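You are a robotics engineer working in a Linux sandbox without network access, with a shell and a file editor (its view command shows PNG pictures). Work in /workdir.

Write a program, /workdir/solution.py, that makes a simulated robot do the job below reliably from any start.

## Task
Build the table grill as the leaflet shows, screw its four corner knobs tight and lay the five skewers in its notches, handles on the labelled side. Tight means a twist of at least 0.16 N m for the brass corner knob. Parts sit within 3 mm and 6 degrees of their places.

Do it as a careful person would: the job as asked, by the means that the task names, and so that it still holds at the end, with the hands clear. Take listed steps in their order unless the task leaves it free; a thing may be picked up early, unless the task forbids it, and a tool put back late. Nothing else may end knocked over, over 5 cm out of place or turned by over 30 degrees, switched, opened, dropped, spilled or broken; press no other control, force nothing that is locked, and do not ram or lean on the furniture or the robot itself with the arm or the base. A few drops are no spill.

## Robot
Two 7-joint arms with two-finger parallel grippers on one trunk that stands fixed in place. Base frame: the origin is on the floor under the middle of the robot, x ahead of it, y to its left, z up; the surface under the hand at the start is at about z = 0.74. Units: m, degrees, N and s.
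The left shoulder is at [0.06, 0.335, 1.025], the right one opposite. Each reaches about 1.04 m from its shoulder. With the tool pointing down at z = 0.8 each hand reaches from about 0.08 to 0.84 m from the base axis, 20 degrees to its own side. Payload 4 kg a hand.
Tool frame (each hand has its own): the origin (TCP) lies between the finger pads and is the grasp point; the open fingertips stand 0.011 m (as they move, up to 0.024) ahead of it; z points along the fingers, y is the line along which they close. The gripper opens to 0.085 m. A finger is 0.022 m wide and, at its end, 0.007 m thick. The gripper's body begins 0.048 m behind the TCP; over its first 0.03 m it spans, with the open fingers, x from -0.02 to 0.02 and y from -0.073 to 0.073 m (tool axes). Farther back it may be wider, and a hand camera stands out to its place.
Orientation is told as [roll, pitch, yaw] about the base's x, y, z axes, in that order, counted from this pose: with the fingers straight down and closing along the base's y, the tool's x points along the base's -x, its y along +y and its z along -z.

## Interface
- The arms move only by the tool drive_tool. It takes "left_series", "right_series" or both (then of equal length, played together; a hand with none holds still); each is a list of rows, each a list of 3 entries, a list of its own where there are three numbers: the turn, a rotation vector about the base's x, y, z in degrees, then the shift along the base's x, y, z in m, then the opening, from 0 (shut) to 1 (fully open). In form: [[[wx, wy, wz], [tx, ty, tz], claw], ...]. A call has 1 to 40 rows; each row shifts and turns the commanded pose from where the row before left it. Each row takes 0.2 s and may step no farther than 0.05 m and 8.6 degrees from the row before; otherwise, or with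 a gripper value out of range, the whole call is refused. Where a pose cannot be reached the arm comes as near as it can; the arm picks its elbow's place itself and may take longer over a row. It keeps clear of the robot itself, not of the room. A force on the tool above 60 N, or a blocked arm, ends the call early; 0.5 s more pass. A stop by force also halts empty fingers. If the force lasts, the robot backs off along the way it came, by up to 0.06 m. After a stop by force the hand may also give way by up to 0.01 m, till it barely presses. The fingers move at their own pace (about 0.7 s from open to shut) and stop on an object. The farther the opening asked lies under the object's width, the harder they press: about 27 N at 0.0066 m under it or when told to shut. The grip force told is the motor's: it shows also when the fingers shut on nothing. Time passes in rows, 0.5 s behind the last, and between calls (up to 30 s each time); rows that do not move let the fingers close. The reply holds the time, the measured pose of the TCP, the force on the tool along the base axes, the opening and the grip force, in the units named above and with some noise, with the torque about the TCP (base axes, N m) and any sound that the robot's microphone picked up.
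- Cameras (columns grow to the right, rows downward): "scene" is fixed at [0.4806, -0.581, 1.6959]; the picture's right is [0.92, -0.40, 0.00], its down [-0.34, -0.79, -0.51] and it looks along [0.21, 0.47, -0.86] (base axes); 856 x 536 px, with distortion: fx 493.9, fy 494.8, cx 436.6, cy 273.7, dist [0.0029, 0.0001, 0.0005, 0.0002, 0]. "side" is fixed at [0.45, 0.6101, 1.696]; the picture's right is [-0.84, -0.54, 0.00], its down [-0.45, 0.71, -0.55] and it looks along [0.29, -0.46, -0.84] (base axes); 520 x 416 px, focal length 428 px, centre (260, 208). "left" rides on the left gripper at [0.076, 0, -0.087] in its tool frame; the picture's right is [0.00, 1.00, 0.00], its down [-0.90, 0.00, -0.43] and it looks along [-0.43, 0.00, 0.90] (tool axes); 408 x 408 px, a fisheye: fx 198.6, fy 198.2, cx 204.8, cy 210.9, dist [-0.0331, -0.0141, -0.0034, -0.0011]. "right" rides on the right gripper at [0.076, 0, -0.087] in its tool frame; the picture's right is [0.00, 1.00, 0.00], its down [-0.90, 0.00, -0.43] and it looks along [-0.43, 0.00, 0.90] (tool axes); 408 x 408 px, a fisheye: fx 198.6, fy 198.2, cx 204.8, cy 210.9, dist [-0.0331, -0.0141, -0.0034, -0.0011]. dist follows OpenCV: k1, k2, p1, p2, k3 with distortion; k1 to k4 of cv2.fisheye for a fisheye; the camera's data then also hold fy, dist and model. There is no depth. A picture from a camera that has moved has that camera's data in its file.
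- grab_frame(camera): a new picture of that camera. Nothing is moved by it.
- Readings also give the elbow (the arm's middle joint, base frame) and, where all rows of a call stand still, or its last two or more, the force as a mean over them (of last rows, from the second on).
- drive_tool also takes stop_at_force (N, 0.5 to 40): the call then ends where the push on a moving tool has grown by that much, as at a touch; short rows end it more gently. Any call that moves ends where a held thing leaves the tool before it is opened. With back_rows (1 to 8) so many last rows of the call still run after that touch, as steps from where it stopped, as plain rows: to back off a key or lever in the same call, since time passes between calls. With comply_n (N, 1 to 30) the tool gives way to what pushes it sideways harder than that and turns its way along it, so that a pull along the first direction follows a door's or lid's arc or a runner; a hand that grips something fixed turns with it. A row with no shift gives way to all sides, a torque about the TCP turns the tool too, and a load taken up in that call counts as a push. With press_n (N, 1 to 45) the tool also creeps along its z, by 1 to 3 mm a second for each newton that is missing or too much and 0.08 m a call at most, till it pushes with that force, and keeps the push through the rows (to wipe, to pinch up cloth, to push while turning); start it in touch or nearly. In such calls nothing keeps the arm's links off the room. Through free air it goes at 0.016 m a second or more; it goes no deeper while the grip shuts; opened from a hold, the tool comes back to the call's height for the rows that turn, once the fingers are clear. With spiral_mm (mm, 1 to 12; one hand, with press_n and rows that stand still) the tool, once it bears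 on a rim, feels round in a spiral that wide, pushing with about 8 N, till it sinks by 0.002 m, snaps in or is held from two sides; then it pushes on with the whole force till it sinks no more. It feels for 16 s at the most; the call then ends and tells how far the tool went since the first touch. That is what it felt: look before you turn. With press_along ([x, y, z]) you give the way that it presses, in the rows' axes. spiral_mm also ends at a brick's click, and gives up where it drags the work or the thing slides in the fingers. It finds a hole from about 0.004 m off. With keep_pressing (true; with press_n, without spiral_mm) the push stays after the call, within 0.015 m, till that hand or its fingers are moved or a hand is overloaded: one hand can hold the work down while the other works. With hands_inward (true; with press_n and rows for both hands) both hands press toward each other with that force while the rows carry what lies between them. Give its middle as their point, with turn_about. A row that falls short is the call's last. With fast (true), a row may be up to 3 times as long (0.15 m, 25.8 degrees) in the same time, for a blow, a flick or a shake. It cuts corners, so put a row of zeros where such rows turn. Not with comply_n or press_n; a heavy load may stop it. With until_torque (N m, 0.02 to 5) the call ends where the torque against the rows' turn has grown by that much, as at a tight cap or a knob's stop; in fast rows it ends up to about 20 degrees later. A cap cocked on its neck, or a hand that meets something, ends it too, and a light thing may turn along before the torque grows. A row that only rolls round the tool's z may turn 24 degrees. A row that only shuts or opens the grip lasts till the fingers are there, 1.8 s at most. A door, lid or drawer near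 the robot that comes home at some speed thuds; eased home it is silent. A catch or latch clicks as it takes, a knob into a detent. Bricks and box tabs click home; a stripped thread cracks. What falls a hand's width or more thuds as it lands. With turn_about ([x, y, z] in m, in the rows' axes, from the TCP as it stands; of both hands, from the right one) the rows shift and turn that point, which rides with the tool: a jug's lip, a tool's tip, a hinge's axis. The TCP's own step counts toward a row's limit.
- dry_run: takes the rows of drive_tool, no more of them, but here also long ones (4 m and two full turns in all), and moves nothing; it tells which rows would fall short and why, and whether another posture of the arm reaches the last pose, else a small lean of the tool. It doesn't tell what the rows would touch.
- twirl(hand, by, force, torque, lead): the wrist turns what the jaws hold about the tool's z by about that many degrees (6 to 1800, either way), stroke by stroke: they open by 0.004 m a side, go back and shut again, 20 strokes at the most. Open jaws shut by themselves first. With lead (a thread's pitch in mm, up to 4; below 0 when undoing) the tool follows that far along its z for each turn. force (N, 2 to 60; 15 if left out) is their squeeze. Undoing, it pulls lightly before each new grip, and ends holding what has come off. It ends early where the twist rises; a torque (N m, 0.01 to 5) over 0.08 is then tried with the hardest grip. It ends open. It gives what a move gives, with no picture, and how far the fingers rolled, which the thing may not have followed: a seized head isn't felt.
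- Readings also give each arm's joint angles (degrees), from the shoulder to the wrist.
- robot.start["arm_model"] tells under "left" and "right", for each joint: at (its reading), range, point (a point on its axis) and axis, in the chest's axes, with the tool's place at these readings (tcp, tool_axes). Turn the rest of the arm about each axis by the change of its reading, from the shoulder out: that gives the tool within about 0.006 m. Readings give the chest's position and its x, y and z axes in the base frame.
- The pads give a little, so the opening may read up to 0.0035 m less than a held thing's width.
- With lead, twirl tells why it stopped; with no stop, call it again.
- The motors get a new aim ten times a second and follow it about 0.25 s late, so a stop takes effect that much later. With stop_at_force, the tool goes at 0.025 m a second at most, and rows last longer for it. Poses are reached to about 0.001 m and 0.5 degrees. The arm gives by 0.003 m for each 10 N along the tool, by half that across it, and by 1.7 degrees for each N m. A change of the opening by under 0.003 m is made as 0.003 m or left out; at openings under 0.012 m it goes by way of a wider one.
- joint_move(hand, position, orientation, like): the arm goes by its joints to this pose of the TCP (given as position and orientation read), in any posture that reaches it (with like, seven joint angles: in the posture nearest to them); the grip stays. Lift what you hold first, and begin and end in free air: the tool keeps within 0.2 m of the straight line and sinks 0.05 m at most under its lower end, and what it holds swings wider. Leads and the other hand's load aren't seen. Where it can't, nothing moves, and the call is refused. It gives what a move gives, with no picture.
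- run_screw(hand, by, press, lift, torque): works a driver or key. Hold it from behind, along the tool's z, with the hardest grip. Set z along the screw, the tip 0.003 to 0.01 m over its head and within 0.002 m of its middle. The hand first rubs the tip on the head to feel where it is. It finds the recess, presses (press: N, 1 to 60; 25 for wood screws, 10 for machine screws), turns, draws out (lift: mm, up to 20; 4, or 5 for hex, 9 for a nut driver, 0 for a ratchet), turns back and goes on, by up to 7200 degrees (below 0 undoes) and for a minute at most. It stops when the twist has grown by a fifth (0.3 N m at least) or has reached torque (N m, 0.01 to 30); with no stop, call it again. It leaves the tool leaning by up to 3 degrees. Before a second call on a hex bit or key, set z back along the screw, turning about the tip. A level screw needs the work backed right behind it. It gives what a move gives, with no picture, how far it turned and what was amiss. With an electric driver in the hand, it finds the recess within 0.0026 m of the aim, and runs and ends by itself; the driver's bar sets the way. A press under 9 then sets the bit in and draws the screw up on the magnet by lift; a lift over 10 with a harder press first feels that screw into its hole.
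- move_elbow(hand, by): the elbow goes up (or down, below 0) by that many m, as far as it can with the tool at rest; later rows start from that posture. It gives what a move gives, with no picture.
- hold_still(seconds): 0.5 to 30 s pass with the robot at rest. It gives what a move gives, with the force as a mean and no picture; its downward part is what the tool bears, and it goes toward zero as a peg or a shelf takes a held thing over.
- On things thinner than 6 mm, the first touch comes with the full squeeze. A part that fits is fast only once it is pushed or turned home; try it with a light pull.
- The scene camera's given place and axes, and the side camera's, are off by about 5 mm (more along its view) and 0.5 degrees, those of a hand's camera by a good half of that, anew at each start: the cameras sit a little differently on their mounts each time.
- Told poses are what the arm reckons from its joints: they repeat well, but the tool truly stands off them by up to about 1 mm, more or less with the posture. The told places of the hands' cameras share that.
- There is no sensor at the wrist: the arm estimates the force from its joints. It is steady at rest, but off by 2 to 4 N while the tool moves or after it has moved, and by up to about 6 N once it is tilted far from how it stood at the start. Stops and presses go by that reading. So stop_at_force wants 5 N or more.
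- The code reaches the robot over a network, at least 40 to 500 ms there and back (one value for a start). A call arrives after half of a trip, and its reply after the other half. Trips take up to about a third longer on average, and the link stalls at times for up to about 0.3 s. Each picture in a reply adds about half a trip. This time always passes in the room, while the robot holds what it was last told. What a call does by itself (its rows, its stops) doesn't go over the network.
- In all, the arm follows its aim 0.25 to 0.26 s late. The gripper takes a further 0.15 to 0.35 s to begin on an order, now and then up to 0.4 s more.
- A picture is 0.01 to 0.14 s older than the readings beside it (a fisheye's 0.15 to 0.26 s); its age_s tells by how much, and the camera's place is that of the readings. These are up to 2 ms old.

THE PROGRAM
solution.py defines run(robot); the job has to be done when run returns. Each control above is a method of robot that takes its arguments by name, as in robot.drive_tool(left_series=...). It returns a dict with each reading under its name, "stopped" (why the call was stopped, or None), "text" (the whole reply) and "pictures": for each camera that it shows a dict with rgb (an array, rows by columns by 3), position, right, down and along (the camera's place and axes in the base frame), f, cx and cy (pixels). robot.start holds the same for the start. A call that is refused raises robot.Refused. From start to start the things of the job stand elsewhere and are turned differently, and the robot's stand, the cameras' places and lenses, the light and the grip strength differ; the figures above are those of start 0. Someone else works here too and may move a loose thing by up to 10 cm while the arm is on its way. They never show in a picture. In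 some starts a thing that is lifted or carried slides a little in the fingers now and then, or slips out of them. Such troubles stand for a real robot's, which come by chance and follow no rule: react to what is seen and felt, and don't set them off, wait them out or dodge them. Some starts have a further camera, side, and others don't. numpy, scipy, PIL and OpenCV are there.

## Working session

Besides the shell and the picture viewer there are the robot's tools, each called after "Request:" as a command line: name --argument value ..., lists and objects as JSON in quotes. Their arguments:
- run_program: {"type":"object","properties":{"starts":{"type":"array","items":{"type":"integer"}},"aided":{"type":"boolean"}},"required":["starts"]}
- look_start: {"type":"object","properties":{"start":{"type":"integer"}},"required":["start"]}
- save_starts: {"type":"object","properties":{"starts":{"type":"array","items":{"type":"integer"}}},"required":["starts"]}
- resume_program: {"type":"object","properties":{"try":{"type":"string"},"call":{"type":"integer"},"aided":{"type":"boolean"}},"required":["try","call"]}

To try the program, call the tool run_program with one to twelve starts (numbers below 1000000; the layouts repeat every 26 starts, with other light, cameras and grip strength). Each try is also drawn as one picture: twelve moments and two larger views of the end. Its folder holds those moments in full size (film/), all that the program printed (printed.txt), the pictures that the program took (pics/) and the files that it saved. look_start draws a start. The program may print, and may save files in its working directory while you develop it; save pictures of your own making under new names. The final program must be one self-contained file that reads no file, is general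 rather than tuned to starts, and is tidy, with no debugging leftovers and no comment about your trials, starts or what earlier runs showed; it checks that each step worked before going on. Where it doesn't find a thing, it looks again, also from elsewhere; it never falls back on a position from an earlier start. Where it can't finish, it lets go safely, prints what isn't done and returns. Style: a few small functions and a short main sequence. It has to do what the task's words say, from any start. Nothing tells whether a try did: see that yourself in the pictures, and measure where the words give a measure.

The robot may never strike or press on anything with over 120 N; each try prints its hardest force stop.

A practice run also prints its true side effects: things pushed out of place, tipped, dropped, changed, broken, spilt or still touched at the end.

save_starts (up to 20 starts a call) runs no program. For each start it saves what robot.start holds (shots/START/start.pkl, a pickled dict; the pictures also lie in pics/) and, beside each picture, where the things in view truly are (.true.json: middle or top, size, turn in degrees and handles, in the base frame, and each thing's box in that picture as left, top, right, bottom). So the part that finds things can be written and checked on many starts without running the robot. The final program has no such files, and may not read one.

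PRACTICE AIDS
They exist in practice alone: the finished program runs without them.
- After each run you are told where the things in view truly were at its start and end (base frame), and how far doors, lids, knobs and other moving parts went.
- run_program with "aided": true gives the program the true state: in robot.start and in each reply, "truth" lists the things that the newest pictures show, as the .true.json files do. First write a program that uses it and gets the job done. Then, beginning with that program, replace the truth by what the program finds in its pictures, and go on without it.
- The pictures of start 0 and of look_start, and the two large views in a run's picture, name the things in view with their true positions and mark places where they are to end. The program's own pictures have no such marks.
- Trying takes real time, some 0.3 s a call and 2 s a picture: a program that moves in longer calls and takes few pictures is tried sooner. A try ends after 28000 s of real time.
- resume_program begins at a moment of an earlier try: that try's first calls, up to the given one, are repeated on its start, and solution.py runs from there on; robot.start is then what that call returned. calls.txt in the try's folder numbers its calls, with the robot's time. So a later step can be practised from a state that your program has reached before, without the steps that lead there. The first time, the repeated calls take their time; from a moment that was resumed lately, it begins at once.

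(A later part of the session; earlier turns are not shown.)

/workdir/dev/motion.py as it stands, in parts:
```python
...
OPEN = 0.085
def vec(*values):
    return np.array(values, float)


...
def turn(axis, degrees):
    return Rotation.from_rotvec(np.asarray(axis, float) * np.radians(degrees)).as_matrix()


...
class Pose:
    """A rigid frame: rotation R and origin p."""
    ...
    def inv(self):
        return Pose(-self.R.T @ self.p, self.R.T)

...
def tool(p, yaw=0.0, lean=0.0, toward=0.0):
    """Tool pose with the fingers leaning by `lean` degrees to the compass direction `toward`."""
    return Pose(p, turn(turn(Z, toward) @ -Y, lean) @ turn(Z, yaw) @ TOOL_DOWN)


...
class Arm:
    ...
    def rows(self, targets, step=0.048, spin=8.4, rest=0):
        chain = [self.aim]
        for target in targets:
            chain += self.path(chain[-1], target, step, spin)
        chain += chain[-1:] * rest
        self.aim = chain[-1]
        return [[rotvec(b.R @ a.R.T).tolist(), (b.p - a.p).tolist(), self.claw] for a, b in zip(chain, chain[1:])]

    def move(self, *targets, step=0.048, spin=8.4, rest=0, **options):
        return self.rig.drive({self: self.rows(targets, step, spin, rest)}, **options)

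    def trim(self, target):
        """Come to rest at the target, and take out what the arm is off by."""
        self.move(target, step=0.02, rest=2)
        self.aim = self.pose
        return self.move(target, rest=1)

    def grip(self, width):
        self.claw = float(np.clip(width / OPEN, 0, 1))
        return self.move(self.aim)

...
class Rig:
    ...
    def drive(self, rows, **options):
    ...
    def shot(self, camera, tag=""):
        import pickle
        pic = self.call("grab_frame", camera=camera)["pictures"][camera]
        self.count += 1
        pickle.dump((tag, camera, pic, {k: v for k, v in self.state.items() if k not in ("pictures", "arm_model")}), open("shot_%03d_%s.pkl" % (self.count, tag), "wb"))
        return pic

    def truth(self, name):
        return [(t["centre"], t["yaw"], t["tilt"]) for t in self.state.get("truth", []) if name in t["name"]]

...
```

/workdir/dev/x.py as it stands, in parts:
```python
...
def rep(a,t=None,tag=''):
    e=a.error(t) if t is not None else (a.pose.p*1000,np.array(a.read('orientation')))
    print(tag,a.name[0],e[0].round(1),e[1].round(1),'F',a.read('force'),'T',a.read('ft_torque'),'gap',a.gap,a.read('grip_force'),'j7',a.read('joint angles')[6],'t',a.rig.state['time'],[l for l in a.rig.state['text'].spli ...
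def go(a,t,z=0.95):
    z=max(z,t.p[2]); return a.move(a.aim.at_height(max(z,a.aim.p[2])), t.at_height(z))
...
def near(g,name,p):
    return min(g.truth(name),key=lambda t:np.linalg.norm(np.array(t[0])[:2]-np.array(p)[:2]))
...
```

Request:
run_program --starts '[7]' --aided true

```text
start 7: the program ran to its end; ended at 108 s after 59 calls; force stops 0; side effects: mg end1 is still touched; picture: runs/012_start7/film.png
truly, at the start (base frame, m): notched grill wall middle [0.72, 0.195, 0.778], turned 0.0 degrees; grill end wall middle [0.61, 0.108, 0.761], turned 82.0 degrees; cast charcoal grate middle [0.607, 0.421, 0.754], turned -153.0 degrees; notched grill wall middle [0.72, 0.247, 0.778], turned 0.0 degrees; grill end wall middle [0.61, -0.134, 0.751], turned 88.0 degrees; cast charcoal grate middle [0.83, 0.354, 0.754], turned 45.0 degrees; dark-handled skewer middle [0.75, -0.227, 0.76], turned -90.0 degrees; dark-handled skewer middle [0.75, -0.271, 0.76], turned -90.0 degrees; dark-handled skewer middle [0.75, -0.315, 0.76], turned -90.0 degrees; dark-handled skewer middle [0.75, -0.359, 0.76], turned -90.0 degrees; dark-handled skewer middle [0.75, -0.403, 0.76], turned -90.0 degrees; brass corner knob middle [0.836, -0.538, 0.752], turned -64.0 degrees; brass corner knob middle [0.605, -0.459, 0.752], turned -110.0 degrees; brass corner knob middle [0.679, -0.459, 0.752], turned -40.0 degrees; brass corner knob middle [0.581, -0.289, 0.752], turned -123.0 degrees; table grill pan middle [0.755, -0.015, 0.801], turned -90.0 degrees
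truly, at the end (base frame, m): notched grill wall middle [0.72, 0.195, 0.778], turned 0.0 degrees; grill end wall middle [0.638, 0.466, 0.758], turned -180.0 degrees; cast charcoal grate middle [0.609, 0.422, 0.754], turned -151.0 degrees; notched grill wall middle [0.72, 0.247, 0.778], turned 0.0 degrees; grill end wall middle [0.615, -0.134, 0.807], turned 88.0 degrees; cast charcoal grate middle [0.754, -0.075, 0.788], turned 90.0 degrees; dark-handled skewer middle [0.75, -0.227, 0.76], turned -90.0 degrees; dark-handled skewer middle [0.75, -0.271, 0.76], turned -90.0 degrees; dark-handled skewer middle [0.75, -0.315, 0.76], turned -90.0 degrees; dark-handled skewer middle [0.75, -0.359, 0.76], turned -90.0 degrees; dark-handled skewer middle [0.75, -0.403, 0.76], turned -90.0 degrees; brass corner knob middle [0.836, -0.538, 0.752], turned -64.0 degrees; brass corner knob middle [0.605, -0.459, 0.752], turned -110.0 degrees; brass corner knob middle [0.679, -0.459, 0.752], turned -40.0 degrees; brass corner knob middle [0.581, -0.289, 0.752], turned -123.0 degrees; table grill pan middle [0.755, -0.015, 0.801], turned -90.0 degrees
 -0.4  0.1] F [0.1, 0.5, 1.2] T [-0.02, 0.1, 0.19] gap 0.0 28.4 j7 -17.1 t 29.2 []
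([0.83, 0.354, 0.754], 45.0, 0) [([0.755, -0.015, 0.801], -90.0, 0)]
at l [-0.4  0.2 -0.1] [-0.3 -0.1 -0.1] F [-0.3, 0.1, 1.3] T [-0.02, 0.17, 0.09] gap 0.03 0.0 j7 61.5 t 42.5 []
lift l [ 0.2 -0.1  0.3] [-0.  -0.3 -0.1] F [0.3, 0.9, -4.3] T [-0.11, 0.22, -0.16] gap 0.012 36.7 j7 59.7 t 45.9 []
coarse l [ 0.1 -0.4 -0.1] [ 0.1 -0.1  0. ] F [-0.8, 2.5, -3.8] T [-0.34, 0.11, -0.11] gap 0.012 36.9 j7 -37.1 t 53.2 []
([0.755, -0.075, 0.797], 90.0, 0)
above l [-0.1 -0.2 -0.3] [ 0.1 -0.   0. ] F [-0.9, 2.4, -3.6] T [-0.34, 0.1, -0.11] gap 0.012 37.1 j7 -37.1 t 55.8 []
down l [-0.1  0.3 -3.2] [ 0.2 -0.   0.2] F [0.5, 1.3, 2.6] T [-0.33, -0.32, 0.05] gap 0.012 36.7 j7 -37.3 t 58.5 []
([0.754, -0.075, 0.788], 90.0, 0) [([0.755, -0.015, 0.801], -90.0, 0)]
[0.6138 0.1075 0.8065] [-0.  0. -1.] 0.02489813792008041
at l [ 0.5 -0.   0.2] [ 0.  0. -0.] F [0.0, 0.5, 1.9] T [-0.08, -0.03, 0.26] gap 0.0243 0.0 j7 69.6 t 70.9 []
grip l [ 2.2  0.3 -5.3] [-0.1 -0.8  0.1] F [-3.1, 1.6, 8.0] T [-0.01, 0.61, -0.07] gap 0.0084 36.7 j7 69.9 t 72.5 []
([0.626, 0.106, 0.823], 82.0, 0)
lift l [  1.5   0.3 -60.8] [ 0.  0. -0.] F [0.1, 0.5, -2.2] T [-0.06, 0.0, -0.07] gap 0.0021 31.1 j7 70.1 t 75.2 []
hold [ 0.0007 -0.0003 -0.0093]
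[0.6307 0.4927 0.7914] [ 0.     -0.9063 -0.4226] -37.514557112501194
tip l [ 0.8 -1.5 -6.5] [ 1.   0.1 -0.2] F [0.9, 4.0, 7.7] T [-0.42, 0.25, 0.06] gap 0.0024 31.4 j7 25.1 t 85.8 []
([0.627, 0.459, 0.762], -176.0, 74)
STOP None ['left hand out of reach, approached as far as the arm can: row 4 (row 4: joint 4, 6 at its end (1 is at the shoulder); short by 0.009 m and 1.0 degrees)']
([0.638, 0.466, 0.758], -180.0, 74)
 l [630.4 511.4 849. ] [  64.5    0.5 -179.2] F [0.0, 2.5, -1.0] T [-0.17, 0.09, -0.27] gap 0.03 0.0 j7 19.7 t 92.1 []
STOP None ['left hand out of reach, approached as far as the arm can: row 4 (row 4: joint 6 at its end (1 is at the shoulder); short by 0.038 m and 0.0 degrees)']
[ 0.631  -0.1025  0.7892] [-0.177  -0.1676 -0.9698] 0.039734083046114706
at r [-0.  -1.2  0.3] [ 0.1 -0.2 -0.4] F [-0.7, 1.0, 0.1] T [-0.04, -0.16, 0.33] gap 0.0399 0.1 j7 53.2 t 102.6 []
grip r [-0.1 -1.5 -9.2] [-0.4 -0.9 -0.7] F [-1.9, -1.1, 12.7] T [0.08, 0.57, 0.19] gap 0.0141 36.5 j7 54.4 t 104.1 []
([0.61, -0.133, 0.754], 88.0, 62)
([0.615, -0.134, 0.807], 88.0, 10)
lift r [ 19.7  -1.4 -69.8] [-0.1 -0.2 -0.4] F [0.3, 0.7, -2.0] T [-0.1, 0.05, -0.11] gap 0.0021 31.7 j7 52.2 t 107.8 []
```

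```bash
cd /workdir && head -12 runs/012_start7/printed.txt | cut -c1-400; python3 dev/vw.py 12 1,2,3,8,9,10,11,12,13,14,15 1.2 4 tmp/v.png
```

```text
at l [-0.2 -0.1 -0.5] [0.1 0.  0. ] F [1.1, 1.4, 0.2] T [-0.15, 0.28, 0.01] gap 0.03 0.0 j7 96.6 t 15.2 []
lift l [-0.2  0.1 -0.4] [-0.1 -0.3 -0. ] F [0.1, 0.8, -4.9] T [-0.05, 0.13, -0.14] gap 0.012 37.0 j7 93.7 t 18.6 []
STOP stopped in row 5 (left hand): the held thing left the tool; the commanded pose is now the measured one []
coarse l [-0.4  0.1 -0.5] [-0.1  0.3  0.1] F [0.9, 0.4, -0.1] T [0.02, 0.13, -0.04] gap 0.0 27.4 j7 -17.4 t 23.9 []
([0.83, 0.354, 0.754], 45.0, 0)
above l [-0.6  0.4  0.5] [ 0.1 -0.4  0.1] F [0.5, 0.9, 0.3] T [-0.11, 0.17, -0.08] gap 0.0 27.8 j7 -17.2 t 26.5 []
down l [-0.  -0.3  1.2] [ 0.1 -0.4  0.1] F [0.1, 0.5, 1.2] T [-0.02, 0.1, 0.19] gap 0.0 28.4 j7 -17.1 t 29.2 []
([0.83, 0.354, 0.754], 45.0, 0) [([0.755, -0.015, 0.801], -90.0, 0)]
at l [-0.4  0.2 -0.1] [-0.3 -0.1 -0.1] F [-0.3, 0.1, 1.3] T [-0.02, 0.17, 0.09] gap 0.03 0.0 j7 61.5 t 42.5 []
lift l [ 0.2 -0.1  0.3] [-0.  -0.3 -0.1] F [0.3, 0.9, -4.3] T [-0.11, 0.22, -0.16] gap 0.012 36.7 j7 59.7 t 45.9 []
coarse l [ 0.1 -0.4 -0.1] [ 0.1 -0.1  0. ] F [-0.8, 2.5, -3.8] T [-0.34, 0.11, -0.11] gap 0.012 36.9 j7 -37.1 t 53.2 []
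([0.755, -0.075, 0.797], 90.0, 0)
```

View /workdir/tmp/v.png

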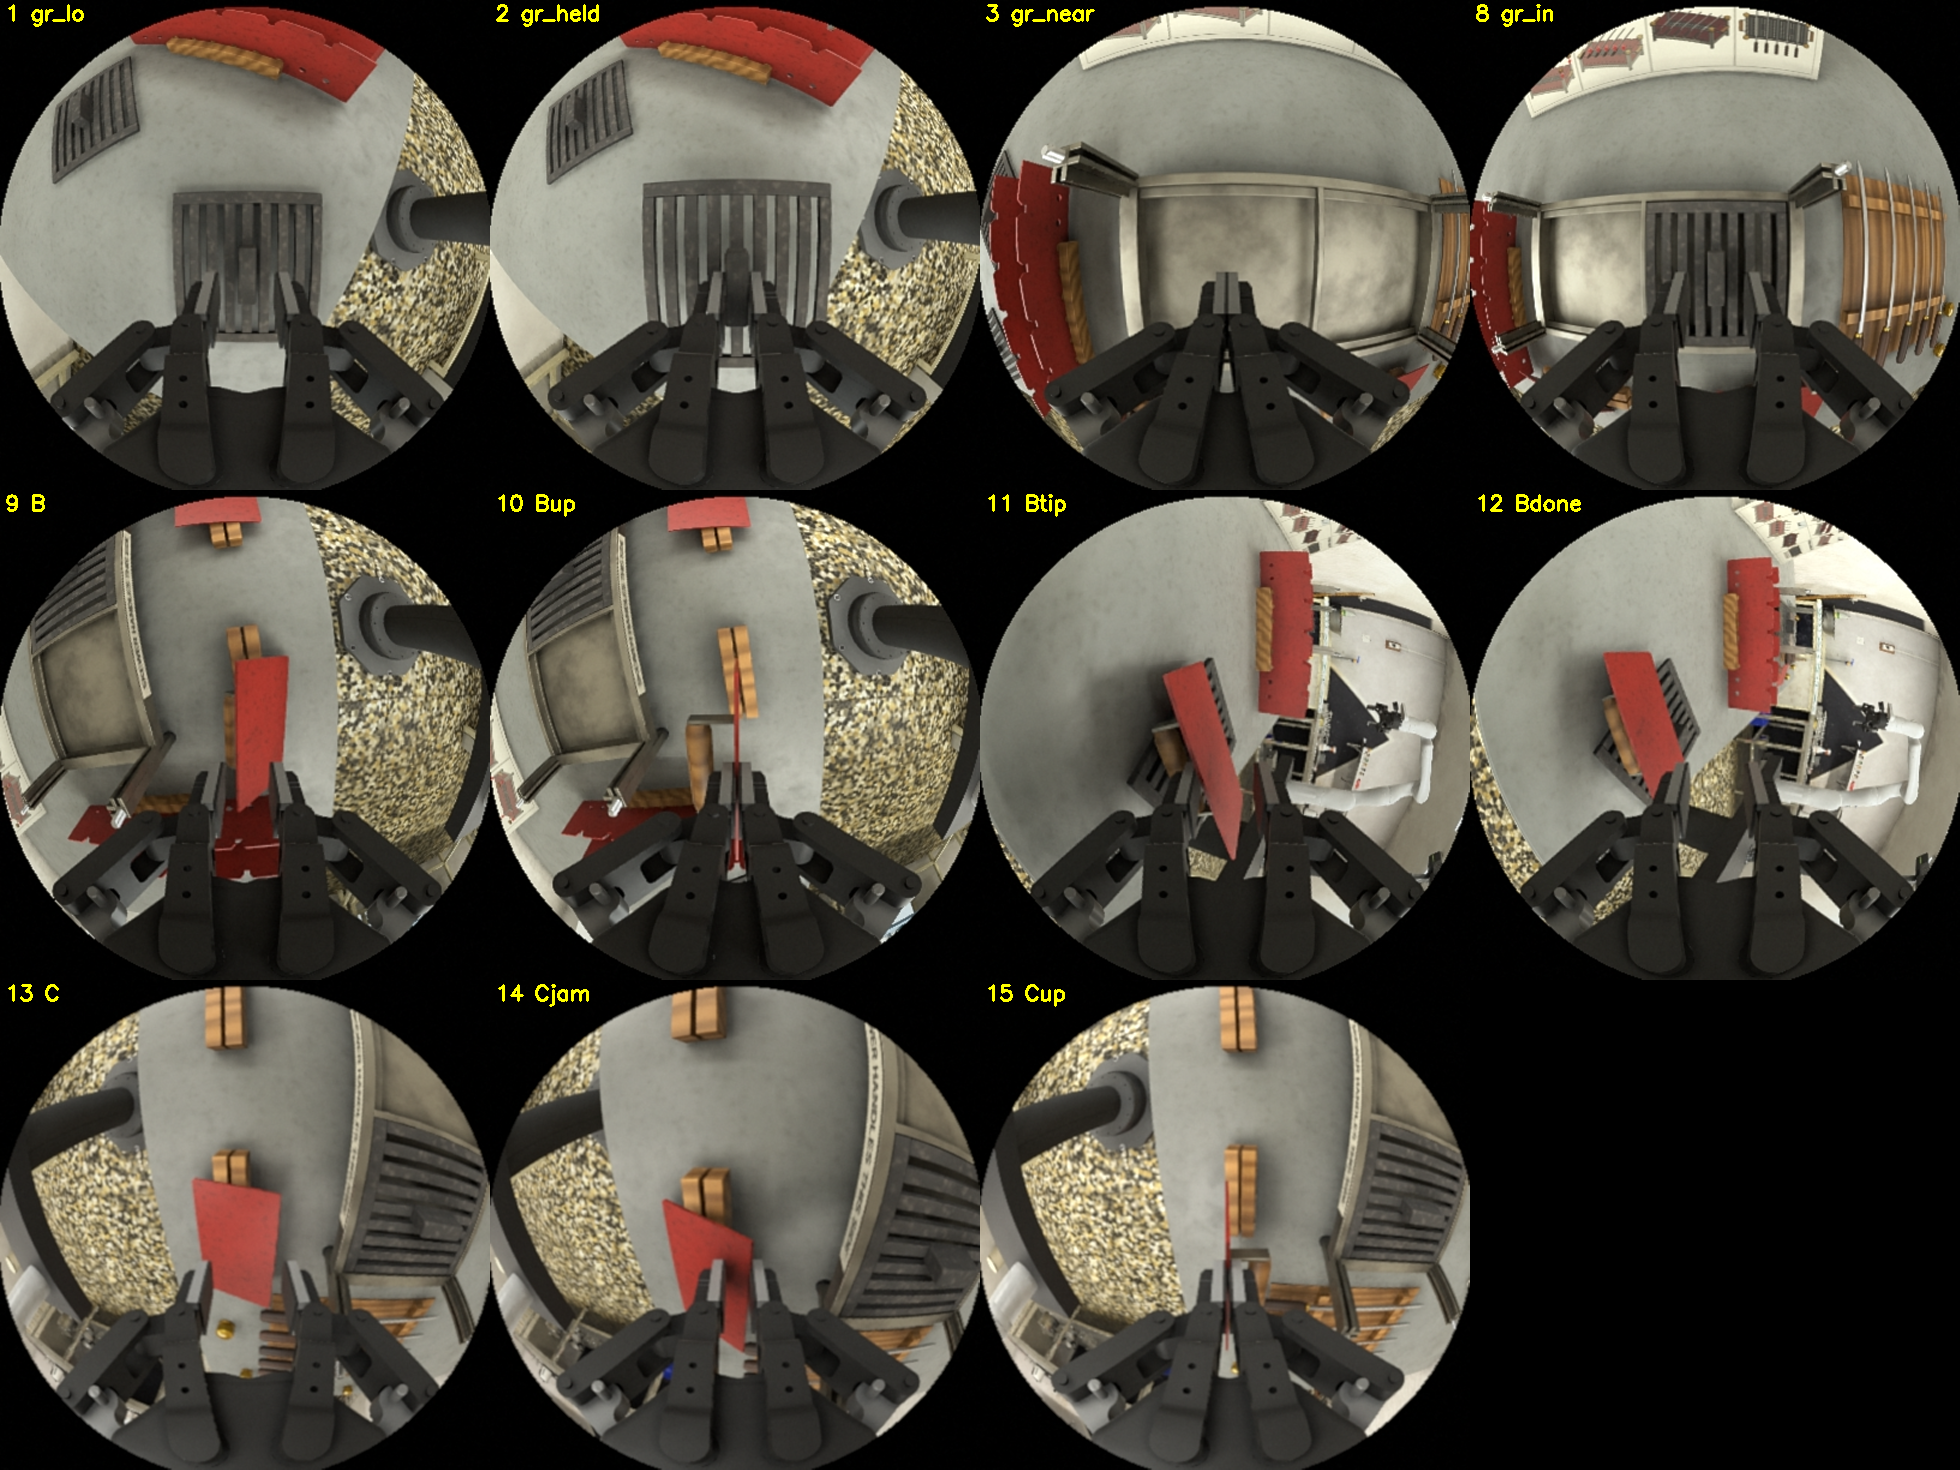

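```bash
cd /workdir && cat >> dev/x.py <<'E'
def both(g,moves,**o):
    step=o.pop('step',0.02); rows={a:a.rows(t,step=step) for a,t in moves.items()}; n=max(map(len,rows.values()))+1
    for a,r in rows.items(): r+=[[[0,0,0],[0,0,0],a.claw]]*(n-len(r))
    return g.drive(rows,**o)
E
cat > dev/e9.py <<'E'
def run(robot):
    g=Rig(robot); L,R=g.left,g.right
    px,py=0.755,-0.015
    Rw=turn(Z,88)@turn(X,10); Wh=Pose(vec(0.615,-0.134,0.807)-Rw@vec(0,-0.014,0.035),Rw); hold=Wh.inv()@R.pose; print(hold.p,hold.R[:,2])
    B=Pose((0.548,-0.375,0.7405),turn(Z,90)); out=X
    t=B@Pose(R=turn(X,12))@hold
    go(R,t); R.move(t+0.01*Z); R.move(t,step=0.004); rep(R,t,'down'); R.grip(0.03)
    top=lambda a:B@Pose(R=turn(X,a))@vec(0,0,0.07)
    R.move(*[t+(top(a)-top(12))-out*0.014*min(1,(a-12)/20) for a in np.arange(16,61,4.)]); rep(R,t,'arc'); R.move(R.aim+0.006*out,R.aim+0.006*out+0.06*Z); g.shot('right','parked'); print(near(g,'end wall',t.p))
    a=tool((px-0.0618,py+0.127,0.848),90); b=tool((px-0.0618,py-0.127,0.848),-90)
    L.claw=R.claw=0.04/OPEN
    L.move(L.aim+vec(0,-0.1,0.05)); go(L,a); go(R,b); both(g,{L:[a],R:[b]}); rep(L,a); rep(R,b)
    L.claw=R.claw=0; both(g,{L:[a],R:[b]}); both(g,{L:[a],R:[b]}); rep(L,a,'grip'); rep(R,b,'grip')
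    a,b=a+0.005*Z,b+0.005*Z; both(g,{L:[a],R:[b]}); rep(L,a,'lift'); rep(R,b,'lift')
    for d in (0.03,0.03,0.02,0.03):
        a,b=a-d*X,b-d*X; both(g,{L:[a],R:[b]},step=0.008); rep(L,a,'pull'); rep(R,b,'pull')
    a,b=a-0.005*Z,b-0.005*Z; both(g,{L:[a],R:[b]}); L.claw=R.claw=0.04/OPEN; both(g,{L:[a],R:[b]});both(g,{L:[a+0.08*Z],R:[b+0.08*Z]},step=0.04)
    g.shot('left','pulled'); print(g.truth('pan'))
    R.move(tool((0.45,-0.35,1.0),-150))
    W=Pose((0.72,0.195,0.743)); t=tool((0.72,0.195,0.813-0.02+0.004),180,20,0); t=t-0.024*t.R[:,2]
    L.claw=0.025/OPEN; go(L,t); L.move(t+0.03*Z+0.04*Y,rest=2); g.shot('left','lw'); L.move(t+0.03*Z); L.trim(t); L.grip(0); rep(L,t,'grip'); print('hold',(W.inv()@L.pose).p)
    L.move(t+0.03*Z,step=0.01); L.move(t+0.14*Z,rest=2); g.shot('left','lwheld'); print(g.truth('notched')); rep(L,t+0.14*Z)
E
cat dev/motion.py dev/hand.py dev/x.py dev/e9.py > solution.py
```

```text
(no output)
```

Request:
resume_program --try "012_start7" --call 59 --aided true

```text
start 7: the program ran to its end; ended at 168 s after 33 calls; force stops 0; side effects: mg wall0 is still touched; picture: runs/013_start7/film.png
truly, at the start (base frame, m): notched grill wall middle [0.72, 0.195, 0.778], turned 0.0 degrees; grill end wall middle [0.61, 0.108, 0.761], turned 82.0 degrees; cast charcoal grate middle [0.607, 0.421, 0.754], turned -153.0 degrees; notched grill wall middle [0.72, 0.247, 0.778], turned 0.0 degrees; grill end wall middle [0.61, -0.134, 0.751], turned 88.0 degrees; cast charcoal grate middle [0.83, 0.354, 0.754], turned 45.0 degrees; dark-handled skewer middle [0.75, -0.227, 0.76], turned -90.0 degrees; dark-handled skewer middle [0.75, -0.271, 0.76], turned -90.0 degrees; dark-handled skewer middle [0.75, -0.315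, 0.76], turned -90.0 degrees; dark-handled skewer middle [0.75, -0.359, 0.76], turned -90.0 degrees; dark-handled skewer middle [0.75, -0.403, 0.76], turned -90.0 degrees; brass corner knob middle [0.836, -0.538, 0.752], turned -64.0 degrees; brass corner knob middle [0.605, -0.459, 0.752], turned -110.0 degrees; brass corner knob middle [0.679, -0.459, 0.752], turned -40.0 degrees; brass corner knob middle [0.581, -0.289, 0.752], turned -123.0 degrees; table grill pan middle [0.755, -0.015, 0.801], turned -90.0 degrees
truly, at the end (base frame, m): notched grill wall middle [0.72, 0.195, 0.919], turned 0.0 degrees; grill end wall middle [0.638, 0.466, 0.758], turned -180.0 degrees; cast charcoal grate middle [0.609, 0.422, 0.754], turned -151.0 degrees; notched grill wall middle [0.72, 0.247, 0.778], turned 0.0 degrees; grill end wall middle [0.565, -0.373, 0.747], turned 86.0 degrees; cast charcoal grate middle [0.684, -0.076, 0.788], turned 89.0 degrees; dark-handled skewer middle [0.75, -0.227, 0.76], turned -90.0 degrees; dark-handled skewer middle [0.75, -0.271, 0.76], turned -90.0 degrees; dark-handled skewer middle [0.75, -0.315, 0.76], turned -90.0 degrees; dark-handled skewer middle [0.75, -0.359, 0.76], turned -90.0 degrees; dark-handled skewer middle [0.75, -0.403, 0.76], turned -90.0 degrees; brass corner knob middle [0.836, -0.538, 0.752], turned -64.0 degrees; brass corner knob middle [0.605, -0.459, 0.752], turned -110.0 degrees; brass corner knob middle [0.679, -0.459, 0.752], turned -40.0 degrees; brass corner knob middle [0.581, -0.289, 0.752], turned -123.0 degrees; table grill pan middle [0.685, -0.016, 0.801], turned -91.0 degrees
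[ 0.0327 -0.0002  0.0855] [-0.1725  0.003  -0.985 ]
down r [-0.5 -1.  -3.9] [1.  0.3 0.2] F [0.9, 2.3, 4.8] T [-0.55, 0.05, 0.14] gap 0.0021 31.4 j7 63.8 t 113.6 []
arc r [-31.5  -0.1  31.7] [0.2 0.  0.1] F [-1.0, 0.1, 1.8] T [-0.09, 0.01, 0.17] gap 0.03 1.3 j7 66.1 t 118.6 []
([0.565, -0.373, 0.747], 86.0, 59)
 l [ 0.8 -0.3  0. ] [-0.1 -0.  -0.4] F [-0.3, 1.1, 1.5] T [-0.16, 0.01, 0.1] gap 0.0399 0.1 j7 50.9 t 131.0 []
 r [ 1.   0.3 -0.6] [ 0.3  0.2 -0.1] F [1.2, 0.1, -1.2] T [0.24, 0.22, 0.15] gap 0.0399 0.1 j7 59.8 t 131.0 []
grip l [ 0.1 -0.2 -0.6] [-0.1  0.2  0.2] F [2.0, 1.6, 2.2] T [-0.28, -0.07, -0.15] gap 0.0156 36.9 j7 51.4 t 134.1 []
grip r [ 0.6  0.2 -0.8] [ 0.3  0.3 -0.2] F [2.3, 0.0, -0.8] T [0.22, 0.13, 0.34] gap 0.0156 37.0 j7 59.9 t 134.1 []
lift l [ 1.1 -0.2  4.6] [-0.1  0.   0.2] F [3.6, 0.1, -4.6] T [-0.32, -0.24, 0.04] gap 0.0156 36.6 j7 51.4 t 135.4 []
lift r [1.  0.2 4.2] [ 0.3  0.2 -0.2] F [4.1, 0.2, -6.0] T [0.16, 0.08, 0.26] gap 0.0156 36.8 j7 59.9 t 135.4 []
pull l [ 1.  -0.6  3.7] [-0.1  0.   0.1] F [3.4, -0.1, -5.6] T [0.08, 0.15, -0.01] gap 0.0156 37.0 j7 46.1 t 137.3 []
pull r [ 0.7 -0.2  3.5] [ 0.2  0.3 -0.2] F [5.5, 3.2, -7.1] T [0.12, -0.03, 0.18] gap 0.0156 37.0 j7 55.8 t 137.3 []
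pull l [ 0.8 -0.7  3.1] [0. 0. 0.] F [1.1, -0.7, -7.2] T [0.19, 0.13, -0.02] gap 0.0156 36.9 j7 41.0 t 139.2 []
pull r [ 0.1 -0.   2.9] [ 0.2  0.4 -0.3] F [4.9, 1.1, -4.4] T [0.31, 0.07, 0.35] gap 0.0156 36.5 j7 52.9 t 139.2 []
pull l [-5.8 -0.4  2.5] [0.2 1.1 0.1] F [13.3, -4.2, -10.6] T [0.15, -0.19, -0.09] gap 0.0156 36.9 j7 38.3 t 140.8 []
pull r [-5.1  0.1  2.6] [ 0.1  1.1 -0.1] F [13.6, 3.2, -6.1] T [0.14, -0.36, 0.11] gap 0.0156 36.7 j7 50.8 t 140.8 []
pull l [-13.1  -0.7  -0.3] [ 0.4  3.3 -0.2] F [22.8, -3.7, -11.2] T [0.09, -1.29, 0.02] gap 0.0201 36.5 j7 33.2 t 142.6 []
pull r [-12.6   0.7   0.7] [-0.3  3.2  0.1] F [25.1, 2.8, -8.8] T [0.26, -1.22, 0.28] gap 0.0201 36.5 j7 47.5 t 142.6 []
[([0.685, -0.016, 0.801], -91.0, 0)]
grip l [ 1.  -0.1  1.2] [ 0.2  0.  -0. ] F [-0.8, 0.4, 0.6] T [-0.12, 0.02, 0.04] gap 0.0021 31.2 j7 -48.6 t 163.9 []
hold [-0.0092  0.0001  0.0754]
[([0.72, 0.195, 0.919], 0.0, 0), ([0.72, 0.247, 0.778], 0.0, 0)]
 l [1.2 0.  0.1] [ 0.  -0.2 -0.1] F [-0.8, 0.2, -2.9] T [-0.03, -0.15, -0.12] gap 0.0021 31.3 j7 -38.9 t 167.4 []
```

```bash
cd /workdir; ls; ls dev tmp runs
```

```text
dev
pics
runs
shots
solution.py
start0
tmp
dev:
base.py
e1.py
e2.py
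e3.py
e4.py
e5.py
e6.py
e7.py
e8.py
e9.py
hand.py
motion.py
vw.py
x.py

runs:
003_start16
004_start9
005_start9
006_start5
007_start9
008_start7
009_start9
010_start9
011_start9
012_start7
013_start7

tmp:
a.py
c.py
cal.py
cal2.py
h.py
leaf.png
leaf.py
m.py
ov0.png
ov12.png
ov18.png
ov24.png
ov6.png
t.py
v.png
v2.png
```

```bash
cd /workdir; cat dev/motion.py; cat dev/hand.py; cat dev/x.py; cat dev/e9.py
```

```text
import numpy as np
import cv2
from scipy.spatial.transform import Rotation

X, Y, Z = np.eye(3)
TOOL_DOWN = np.diag([-1.0, 1.0, -1.0])
OPEN = 0.085


def vec(*values):
    return np.array(values, float)


def unit(v):
    return v / np.linalg.norm(v, axis=-1, keepdims=True)


def turn(axis, degrees):
    return Rotation.from_rotvec(np.asarray(axis, float) * np.radians(degrees)).as_matrix()


def rotvec(R):
    return Rotation.from_matrix(R).as_rotvec(degrees=True)


class Pose:
    """A rigid frame: rotation R and origin p."""

    def __init__(self, p=(0, 0, 0), R=np.eye(3)):
        self.p, self.R = np.array(p, float), np.array(R, float)

    def __matmul__(self, other):
        if isinstance(other, Pose):
            return Pose(self.p + self.R @ other.p, self.R @ other.R)
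        return np.asarray(other, float) @ self.R.T + self.p

    def __add__(self, shift):
        return Pose(self.p + shift, self.R)

    def __sub__(self, shift):
        return Pose(self.p - shift, self.R)

    def inv(self):
        return Pose(-self.R.T @ self.p, self.R.T)

    def turned(self, axis, degrees, about=None):
        about = self.p if about is None else about
        Q = turn(axis, degrees)
        return Pose(about + Q @ (self.p - about), Q @ self.R)

    def at_height(self, z):
        return Pose((self.p[0], self.p[1], z), self.R)


def tool(p, yaw=0.0, lean=0.0, toward=0.0):
    """Tool pose with the fingers leaning by `lean` degrees to the compass direction `toward`."""
    return Pose(p, turn(turn(Z, toward) @ -Y, lean) @ turn(Z, yaw) @ TOOL_DOWN)


def swing_twist(R):
    """Split a tool rotation into a lean from straight down (rotation vector) and a yaw."""
    axis = np.cross(-Z, R[:, 2])
    lean = np.degrees(np.arctan2(np.linalg.norm(axis), -R[2, 2]))
    swing = axis / (np.linalg.norm(axis) + 1e-12) * lean
    flat = turn(-swing, 1) @ R @ TOOL_DOWN
    return swing, np.degrees(np.arctan2(flat[1, 0], flat[0, 0]))


class Arm:
    def __init__(self, rig, name):
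        self.rig, self.name = rig, name
        self.side = 1 if name == "left" else -1
        self.shoulder = vec(0.06, 0.335 * self.side, 1.025)
        self.claw = min(1.0, self.gap / OPEN) if self.read("grip_force") < 10 else 0.0
        self.aim = self.pose

    def read(self, key):
        return self.rig.state[f"{self.name}_{key}"]

    @property
    def pose(self):
        R = Rotation.from_euler("xyz", self.read("orientation"), degrees=True).as_matrix()
        return Pose(self.read("position"), R @ TOOL_DOWN)

    @property
    def gap(self):
        return self.read("finger_gap")

    def roll(self, pose):
        """How far the wrist is rolled from the middle of its range at this pose, in degrees."""
        wrist = pose.p - 0.3094 * pose.R[:, 2] - self.shoulder
        return (swing_twist(pose.R)[1] - np.degrees(np.arctan2(wrist[1], wrist[0]))) % 360 - 180

    def path(self, start, end, step, spin):
        (s0, y0), (s1, y1) = swing_twist(start.R), swing_twist(end.R)
        rolled = self.roll(end) - self.roll(start)
        dy = (y1 - y0 + 180) % 360 - 180
        if abs(dy) > 30:
            dy += 360 * round((rolled - dy) / 360)
        angle = np.hypot(np.linalg.norm(s1 - s0), dy) * 1.1
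        n = int(max(1, np.ceil(np.linalg.norm(end.p - start.p) / step), np.ceil(angle / spin)))
        return [Pose(start.p + t * (end.p - start.p), turn(s0 + t * (s1 - s0), 1) @ turn(Z, y0 + t * dy) @ TOOL_DOWN)
                for t in np.arange(1, n + 1) / n]

    def rows(self, targets, step=0.048, spin=8.4, rest=0):
        chain = [self.aim]
        for target in targets:
            chain += self.path(chain[-1], target, step, spin)
        chain += chain[-1:] * rest
        self.aim = chain[-1]
        return [[rotvec(b.R @ a.R.T).tolist(), (b.p - a.p).tolist(), self.claw] for a, b in zip(chain, chain[1:])]

    def move(self, *targets, step=0.048, spin=8.4, rest=0, **options):
        return self.rig.drive({self: self.rows(targets, step, spin, rest)}, **options)

    def trim(self, target):
        """Come to rest at the target, and take out what the arm is off by."""
        self.move(target, step=0.02, rest=2)
        self.aim = self.pose
        return self.move(target, rest=1)

    def grip(self, width):
        self.claw = float(np.clip(width / OPEN, 0, 1))
        return self.move(self.aim)

    def error(self, target):
        return (target.p - self.pose.p) * 1000, rotvec(target.R @ self.pose.R.T)


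class Rig:
    def __init__(self, robot):
        self.robot, self.state = robot, dict(robot.start)
        self.left, self.right = Arm(self, "left"), Arm(self, "right")
        self.count = 0

    def call(self, name, **arguments):
        reply = getattr(self.robot, name)(**arguments)
        self.state.update(reply)
        return reply

    def drive(self, rows, **options):
        for i in range(0, max(map(len, rows.values())), 40):
            reply = self.call("drive_tool", **{f"{arm.name}_series": r[i:i + 40] for arm, r in rows.items()}, **options)
            if reply["stopped"] or "out of reach" in reply["text"]:
                print("STOP", reply["stopped"], [l for l in reply["text"].split("\n") if "reach" in l])
                for arm in rows:
                    arm.aim = arm.pose
                return False
        return True

    def shot(self, camera, tag=""):
        import pickle
        pic = self.call("grab_frame", camera=camera)["pictures"][camera]
        self.count += 1
        pickle.dump((tag, camera, pic, {k: v for k, v in self.state.items() if k not in ("pictures", "arm_model")}), open("shot_%03d_%s.pkl" % (self.count, tag), "wb"))
        return pic

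    def truth(self, name):
        return [(t["centre"], t["yaw"], t["tilt"]) for t in self.state.get("truth", []) if name in t["name"]]

np.set_printoptions(precision=4, suppress=True, linewidth=200)

def tip_reach(gap):
    """How far the fingertips stand ahead of the TCP at this opening."""
    return np.sqrt(0.0575 ** 2 - (gap / 2 - 0.0055) ** 2) - 0.033


def hand_balls(gap):
    """Balls (x, y, z, radius) in the tool frame that fill the hand and its wrist."""
    g, tip = gap / 2, tip_reach(gap)
    knee = np.arctan2(tip + 0.033, g - 0.0055) - 0.992
    knee = vec(0.0306 + 0.0317 * np.cos(knee), -0.0835 + 0.0317 * np.sin(knee))
    heel, joint = vec(g + 0.0257, tip - 0.051), vec(g + 0.0077, tip - 0.0445)
    half = [(x, g + 0.004, tip - z, 0.004) for x in (-0.0075, 0, 0.0075) for z in (0.0035, 0.010, 0.017)]
    half += [(x, g + 0.007, tip - 0.028, 0.007) for x in (-0.005, 0.005)]
    half += [(x, *(heel + t * (knee - heel)), 0.009) for x in (-0.006, 0.006) for t in (0, 0.33, 0.67, 1)]
    half += [(x, *(joint + t * (vec(0.0132, -0.0775) - joint)), 0.008) for x in (-0.012, 0, 0.012) for t in (0, 0.25, 0.5, 0.75)]
    half += [(0, 0.035, -0.088, 0.018)]
    trunk = [(0, 0, -0.103, 0.038), (0, 0, -0.125, 0.04)] + [(0, 0, -z, 0.048) for z in np.arange(0.16, 0.33, 0.03)]
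    camera = [(0.05, 0, -0.115, 0.016), (0.08, 0, -0.097, 0.022), (-0.045, 0, -0.11, 0.02)]
    camera += [(0.06, y, -0.16, 0.028) for y in (-0.025, 0, 0.025)]
    return np.array(half + [(x, -y, z, r) for x, y, z, r in half] + trunk + camera)

np.set_printoptions(precision=4, suppress=True, linewidth=200)
def rep(a,t=None,tag=''):
    e=a.error(t) if t is not None else (a.pose.p*1000,np.array(a.read('orientation')))
    print(tag,a.name[0],e[0].round(1),e[1].round(1),'F',a.read('force'),'T',a.read('ft_torque'),'gap',a.gap,a.read('grip_force'),'j7',a.read('joint angles')[6],'t',a.rig.state['time'],[l for l in a.rig.state['text'].split('\n') if 'sound' in l.lower() or 'hear' in l.lower()])
def go(a,t,z=0.95):
    z=max(z,t.p[2]); return a.move(a.aim.at_height(max(z,a.aim.p[2])), t.at_height(z))
def fine(a,t):
    a.move(t,step=0.015)
    if np.abs(a.error(t)[0]).max()>0.6: a.move(t)
def wall_of(t):
    c,yaw,tilt=t; R=turn(Z,yaw)@turn(X,tilt) if not 30<tilt<42 else turn(Z,yaw+180)@turn(X,180-tilt)
    return Pose(np.array(c)-R@vec(0,-0.014,0.035),R)
def near(g,name,p):
    return min(g.truth(name),key=lambda t:np.linalg.norm(np.array(t[0])[:2]-np.array(p)[:2]))
def still(a,n=1): return a.rig.drive({a:[[[0,0,0],[0,0,0],a.claw]]*n})

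def pinch_pose(a,W,along=0,h=0.014,lean=0,beta=0):
    """returns tool pose, opening"""
    up=W.R[2,2]>0; e=W@vec(along,0,0.07*up); u=-W.R[:,2]*(1 if up else -1)
    c=np.cross(W.R[:,0],Z); c=unit(c*np.sign(c@u+1e-9)); ap=-Z*np.cos(np.radians(lean))+c*np.sin(np.radians(lean))
    m=np.arccos(np.clip(u@ap,-1,1)); c=unit(c-(c@ap)*ap); gap=h*np.tan(m)
    tip=e+(h-0.011*abs(np.sin(np.radians(beta))))*ap+gap/2*c
    z=ap*np.cos(np.radians(beta))+W.R[:,0]*np.sin(np.radians(beta))
    opts=[Pose(tip-0.024*z,np.array([np.cross(s*c,z),s*c,z]).T) for s in (1,-1)]
    return min(opts,key=lambda t:abs(a.roll(t))),gap+0.014
def both(g,moves,**o):
    step=o.pop('step',0.02); rows={a:a.rows(t,step=step) for a,t in moves.items()}; n=max(map(len,rows.values()))+1
    for a,r in rows.items(): r+=[[[0,0,0],[0,0,0],a.claw]]*(n-len(r))
    return g.drive(rows,**o)
def run(robot):
    g=Rig(robot); L,R=g.left,g.right
    px,py=0.755,-0.015
    Rw=turn(Z,88)@turn(X,10); Wh=Pose(vec(0.615,-0.134,0.807)-Rw@vec(0,-0.014,0.035),Rw); hold=Wh.inv()@R.pose; print(hold.p,hold.R[:,2])
    B=Pose((0.548,-0.375,0.7405),turn(Z,90)); out=X
    t=B@Pose(R=turn(X,12))@hold
    go(R,t); R.move(t+0.01*Z); R.move(t,step=0.004); rep(R,t,'down'); R.grip(0.03)
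    top=lambda a:B@Pose(R=turn(X,a))@vec(0,0,0.07)
    R.move(*[t+(top(a)-top(12))-out*0.014*min(1,(a-12)/20) for a in np.arange(16,61,4.)]); rep(R,t,'arc'); R.move(R.aim+0.006*out,R.aim+0.006*out+0.06*Z); g.shot('right','parked'); print(near(g,'end wall',t.p))
    a=tool((px-0.0618,py+0.127,0.848),90); b=tool((px-0.0618,py-0.127,0.848),-90)
    L.claw=R.claw=0.04/OPEN
    L.move(L.aim+vec(0,-0.1,0.05)); go(L,a); go(R,b); both(g,{L:[a],R:[b]}); rep(L,a); rep(R,b)
    L.claw=R.claw=0; both(g,{L:[a],R:[b]}); both(g,{L:[a],R:[b]}); rep(L,a,'grip'); rep(R,b,'grip')
    a,b=a+0.005*Z,b+0.005*Z; both(g,{L:[a],R:[b]}); rep(L,a,'lift'); rep(R,b,'lift')
    for d in (0.03,0.03,0.02,0.03):
        a,b=a-d*X,b-d*X; both(g,{L:[a],R:[b]},step=0.008); rep(L,a,'pull'); rep(R,b,'pull')
    a,b=a-0.005*Z,b-0.005*Z; both(g,{L:[a],R:[b]}); L.claw=R.claw=0.04/OPEN; both(g,{L:[a],R:[b]});both(g,{L:[a+0.08*Z],R:[b+0.08*Z]},step=0.04)
    g.shot('left','pulled'); print(g.truth('pan'))
    R.move(tool((0.45,-0.35,1.0),-150))
    W=Pose((0.72,0.195,0.743)); t=tool((0.72,0.195,0.813-0.02+0.004),180,20,0); t=t-0.024*t.R[:,2]
    L.claw=0.025/OPEN; go(L,t); L.move(t+0.03*Z+0.04*Y,rest=2); g.shot('left','lw'); L.move(t+0.03*Z); L.trim(t); L.grip(0); rep(L,t,'grip'); print('hold',(W.inv()@L.pose).p)
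    L.move(t+0.03*Z,step=0.01); L.move(t+0.14*Z,rest=2); g.shot('left','lwheld'); print(g.truth('notched')); rep(L,t+0.14*Z)
```

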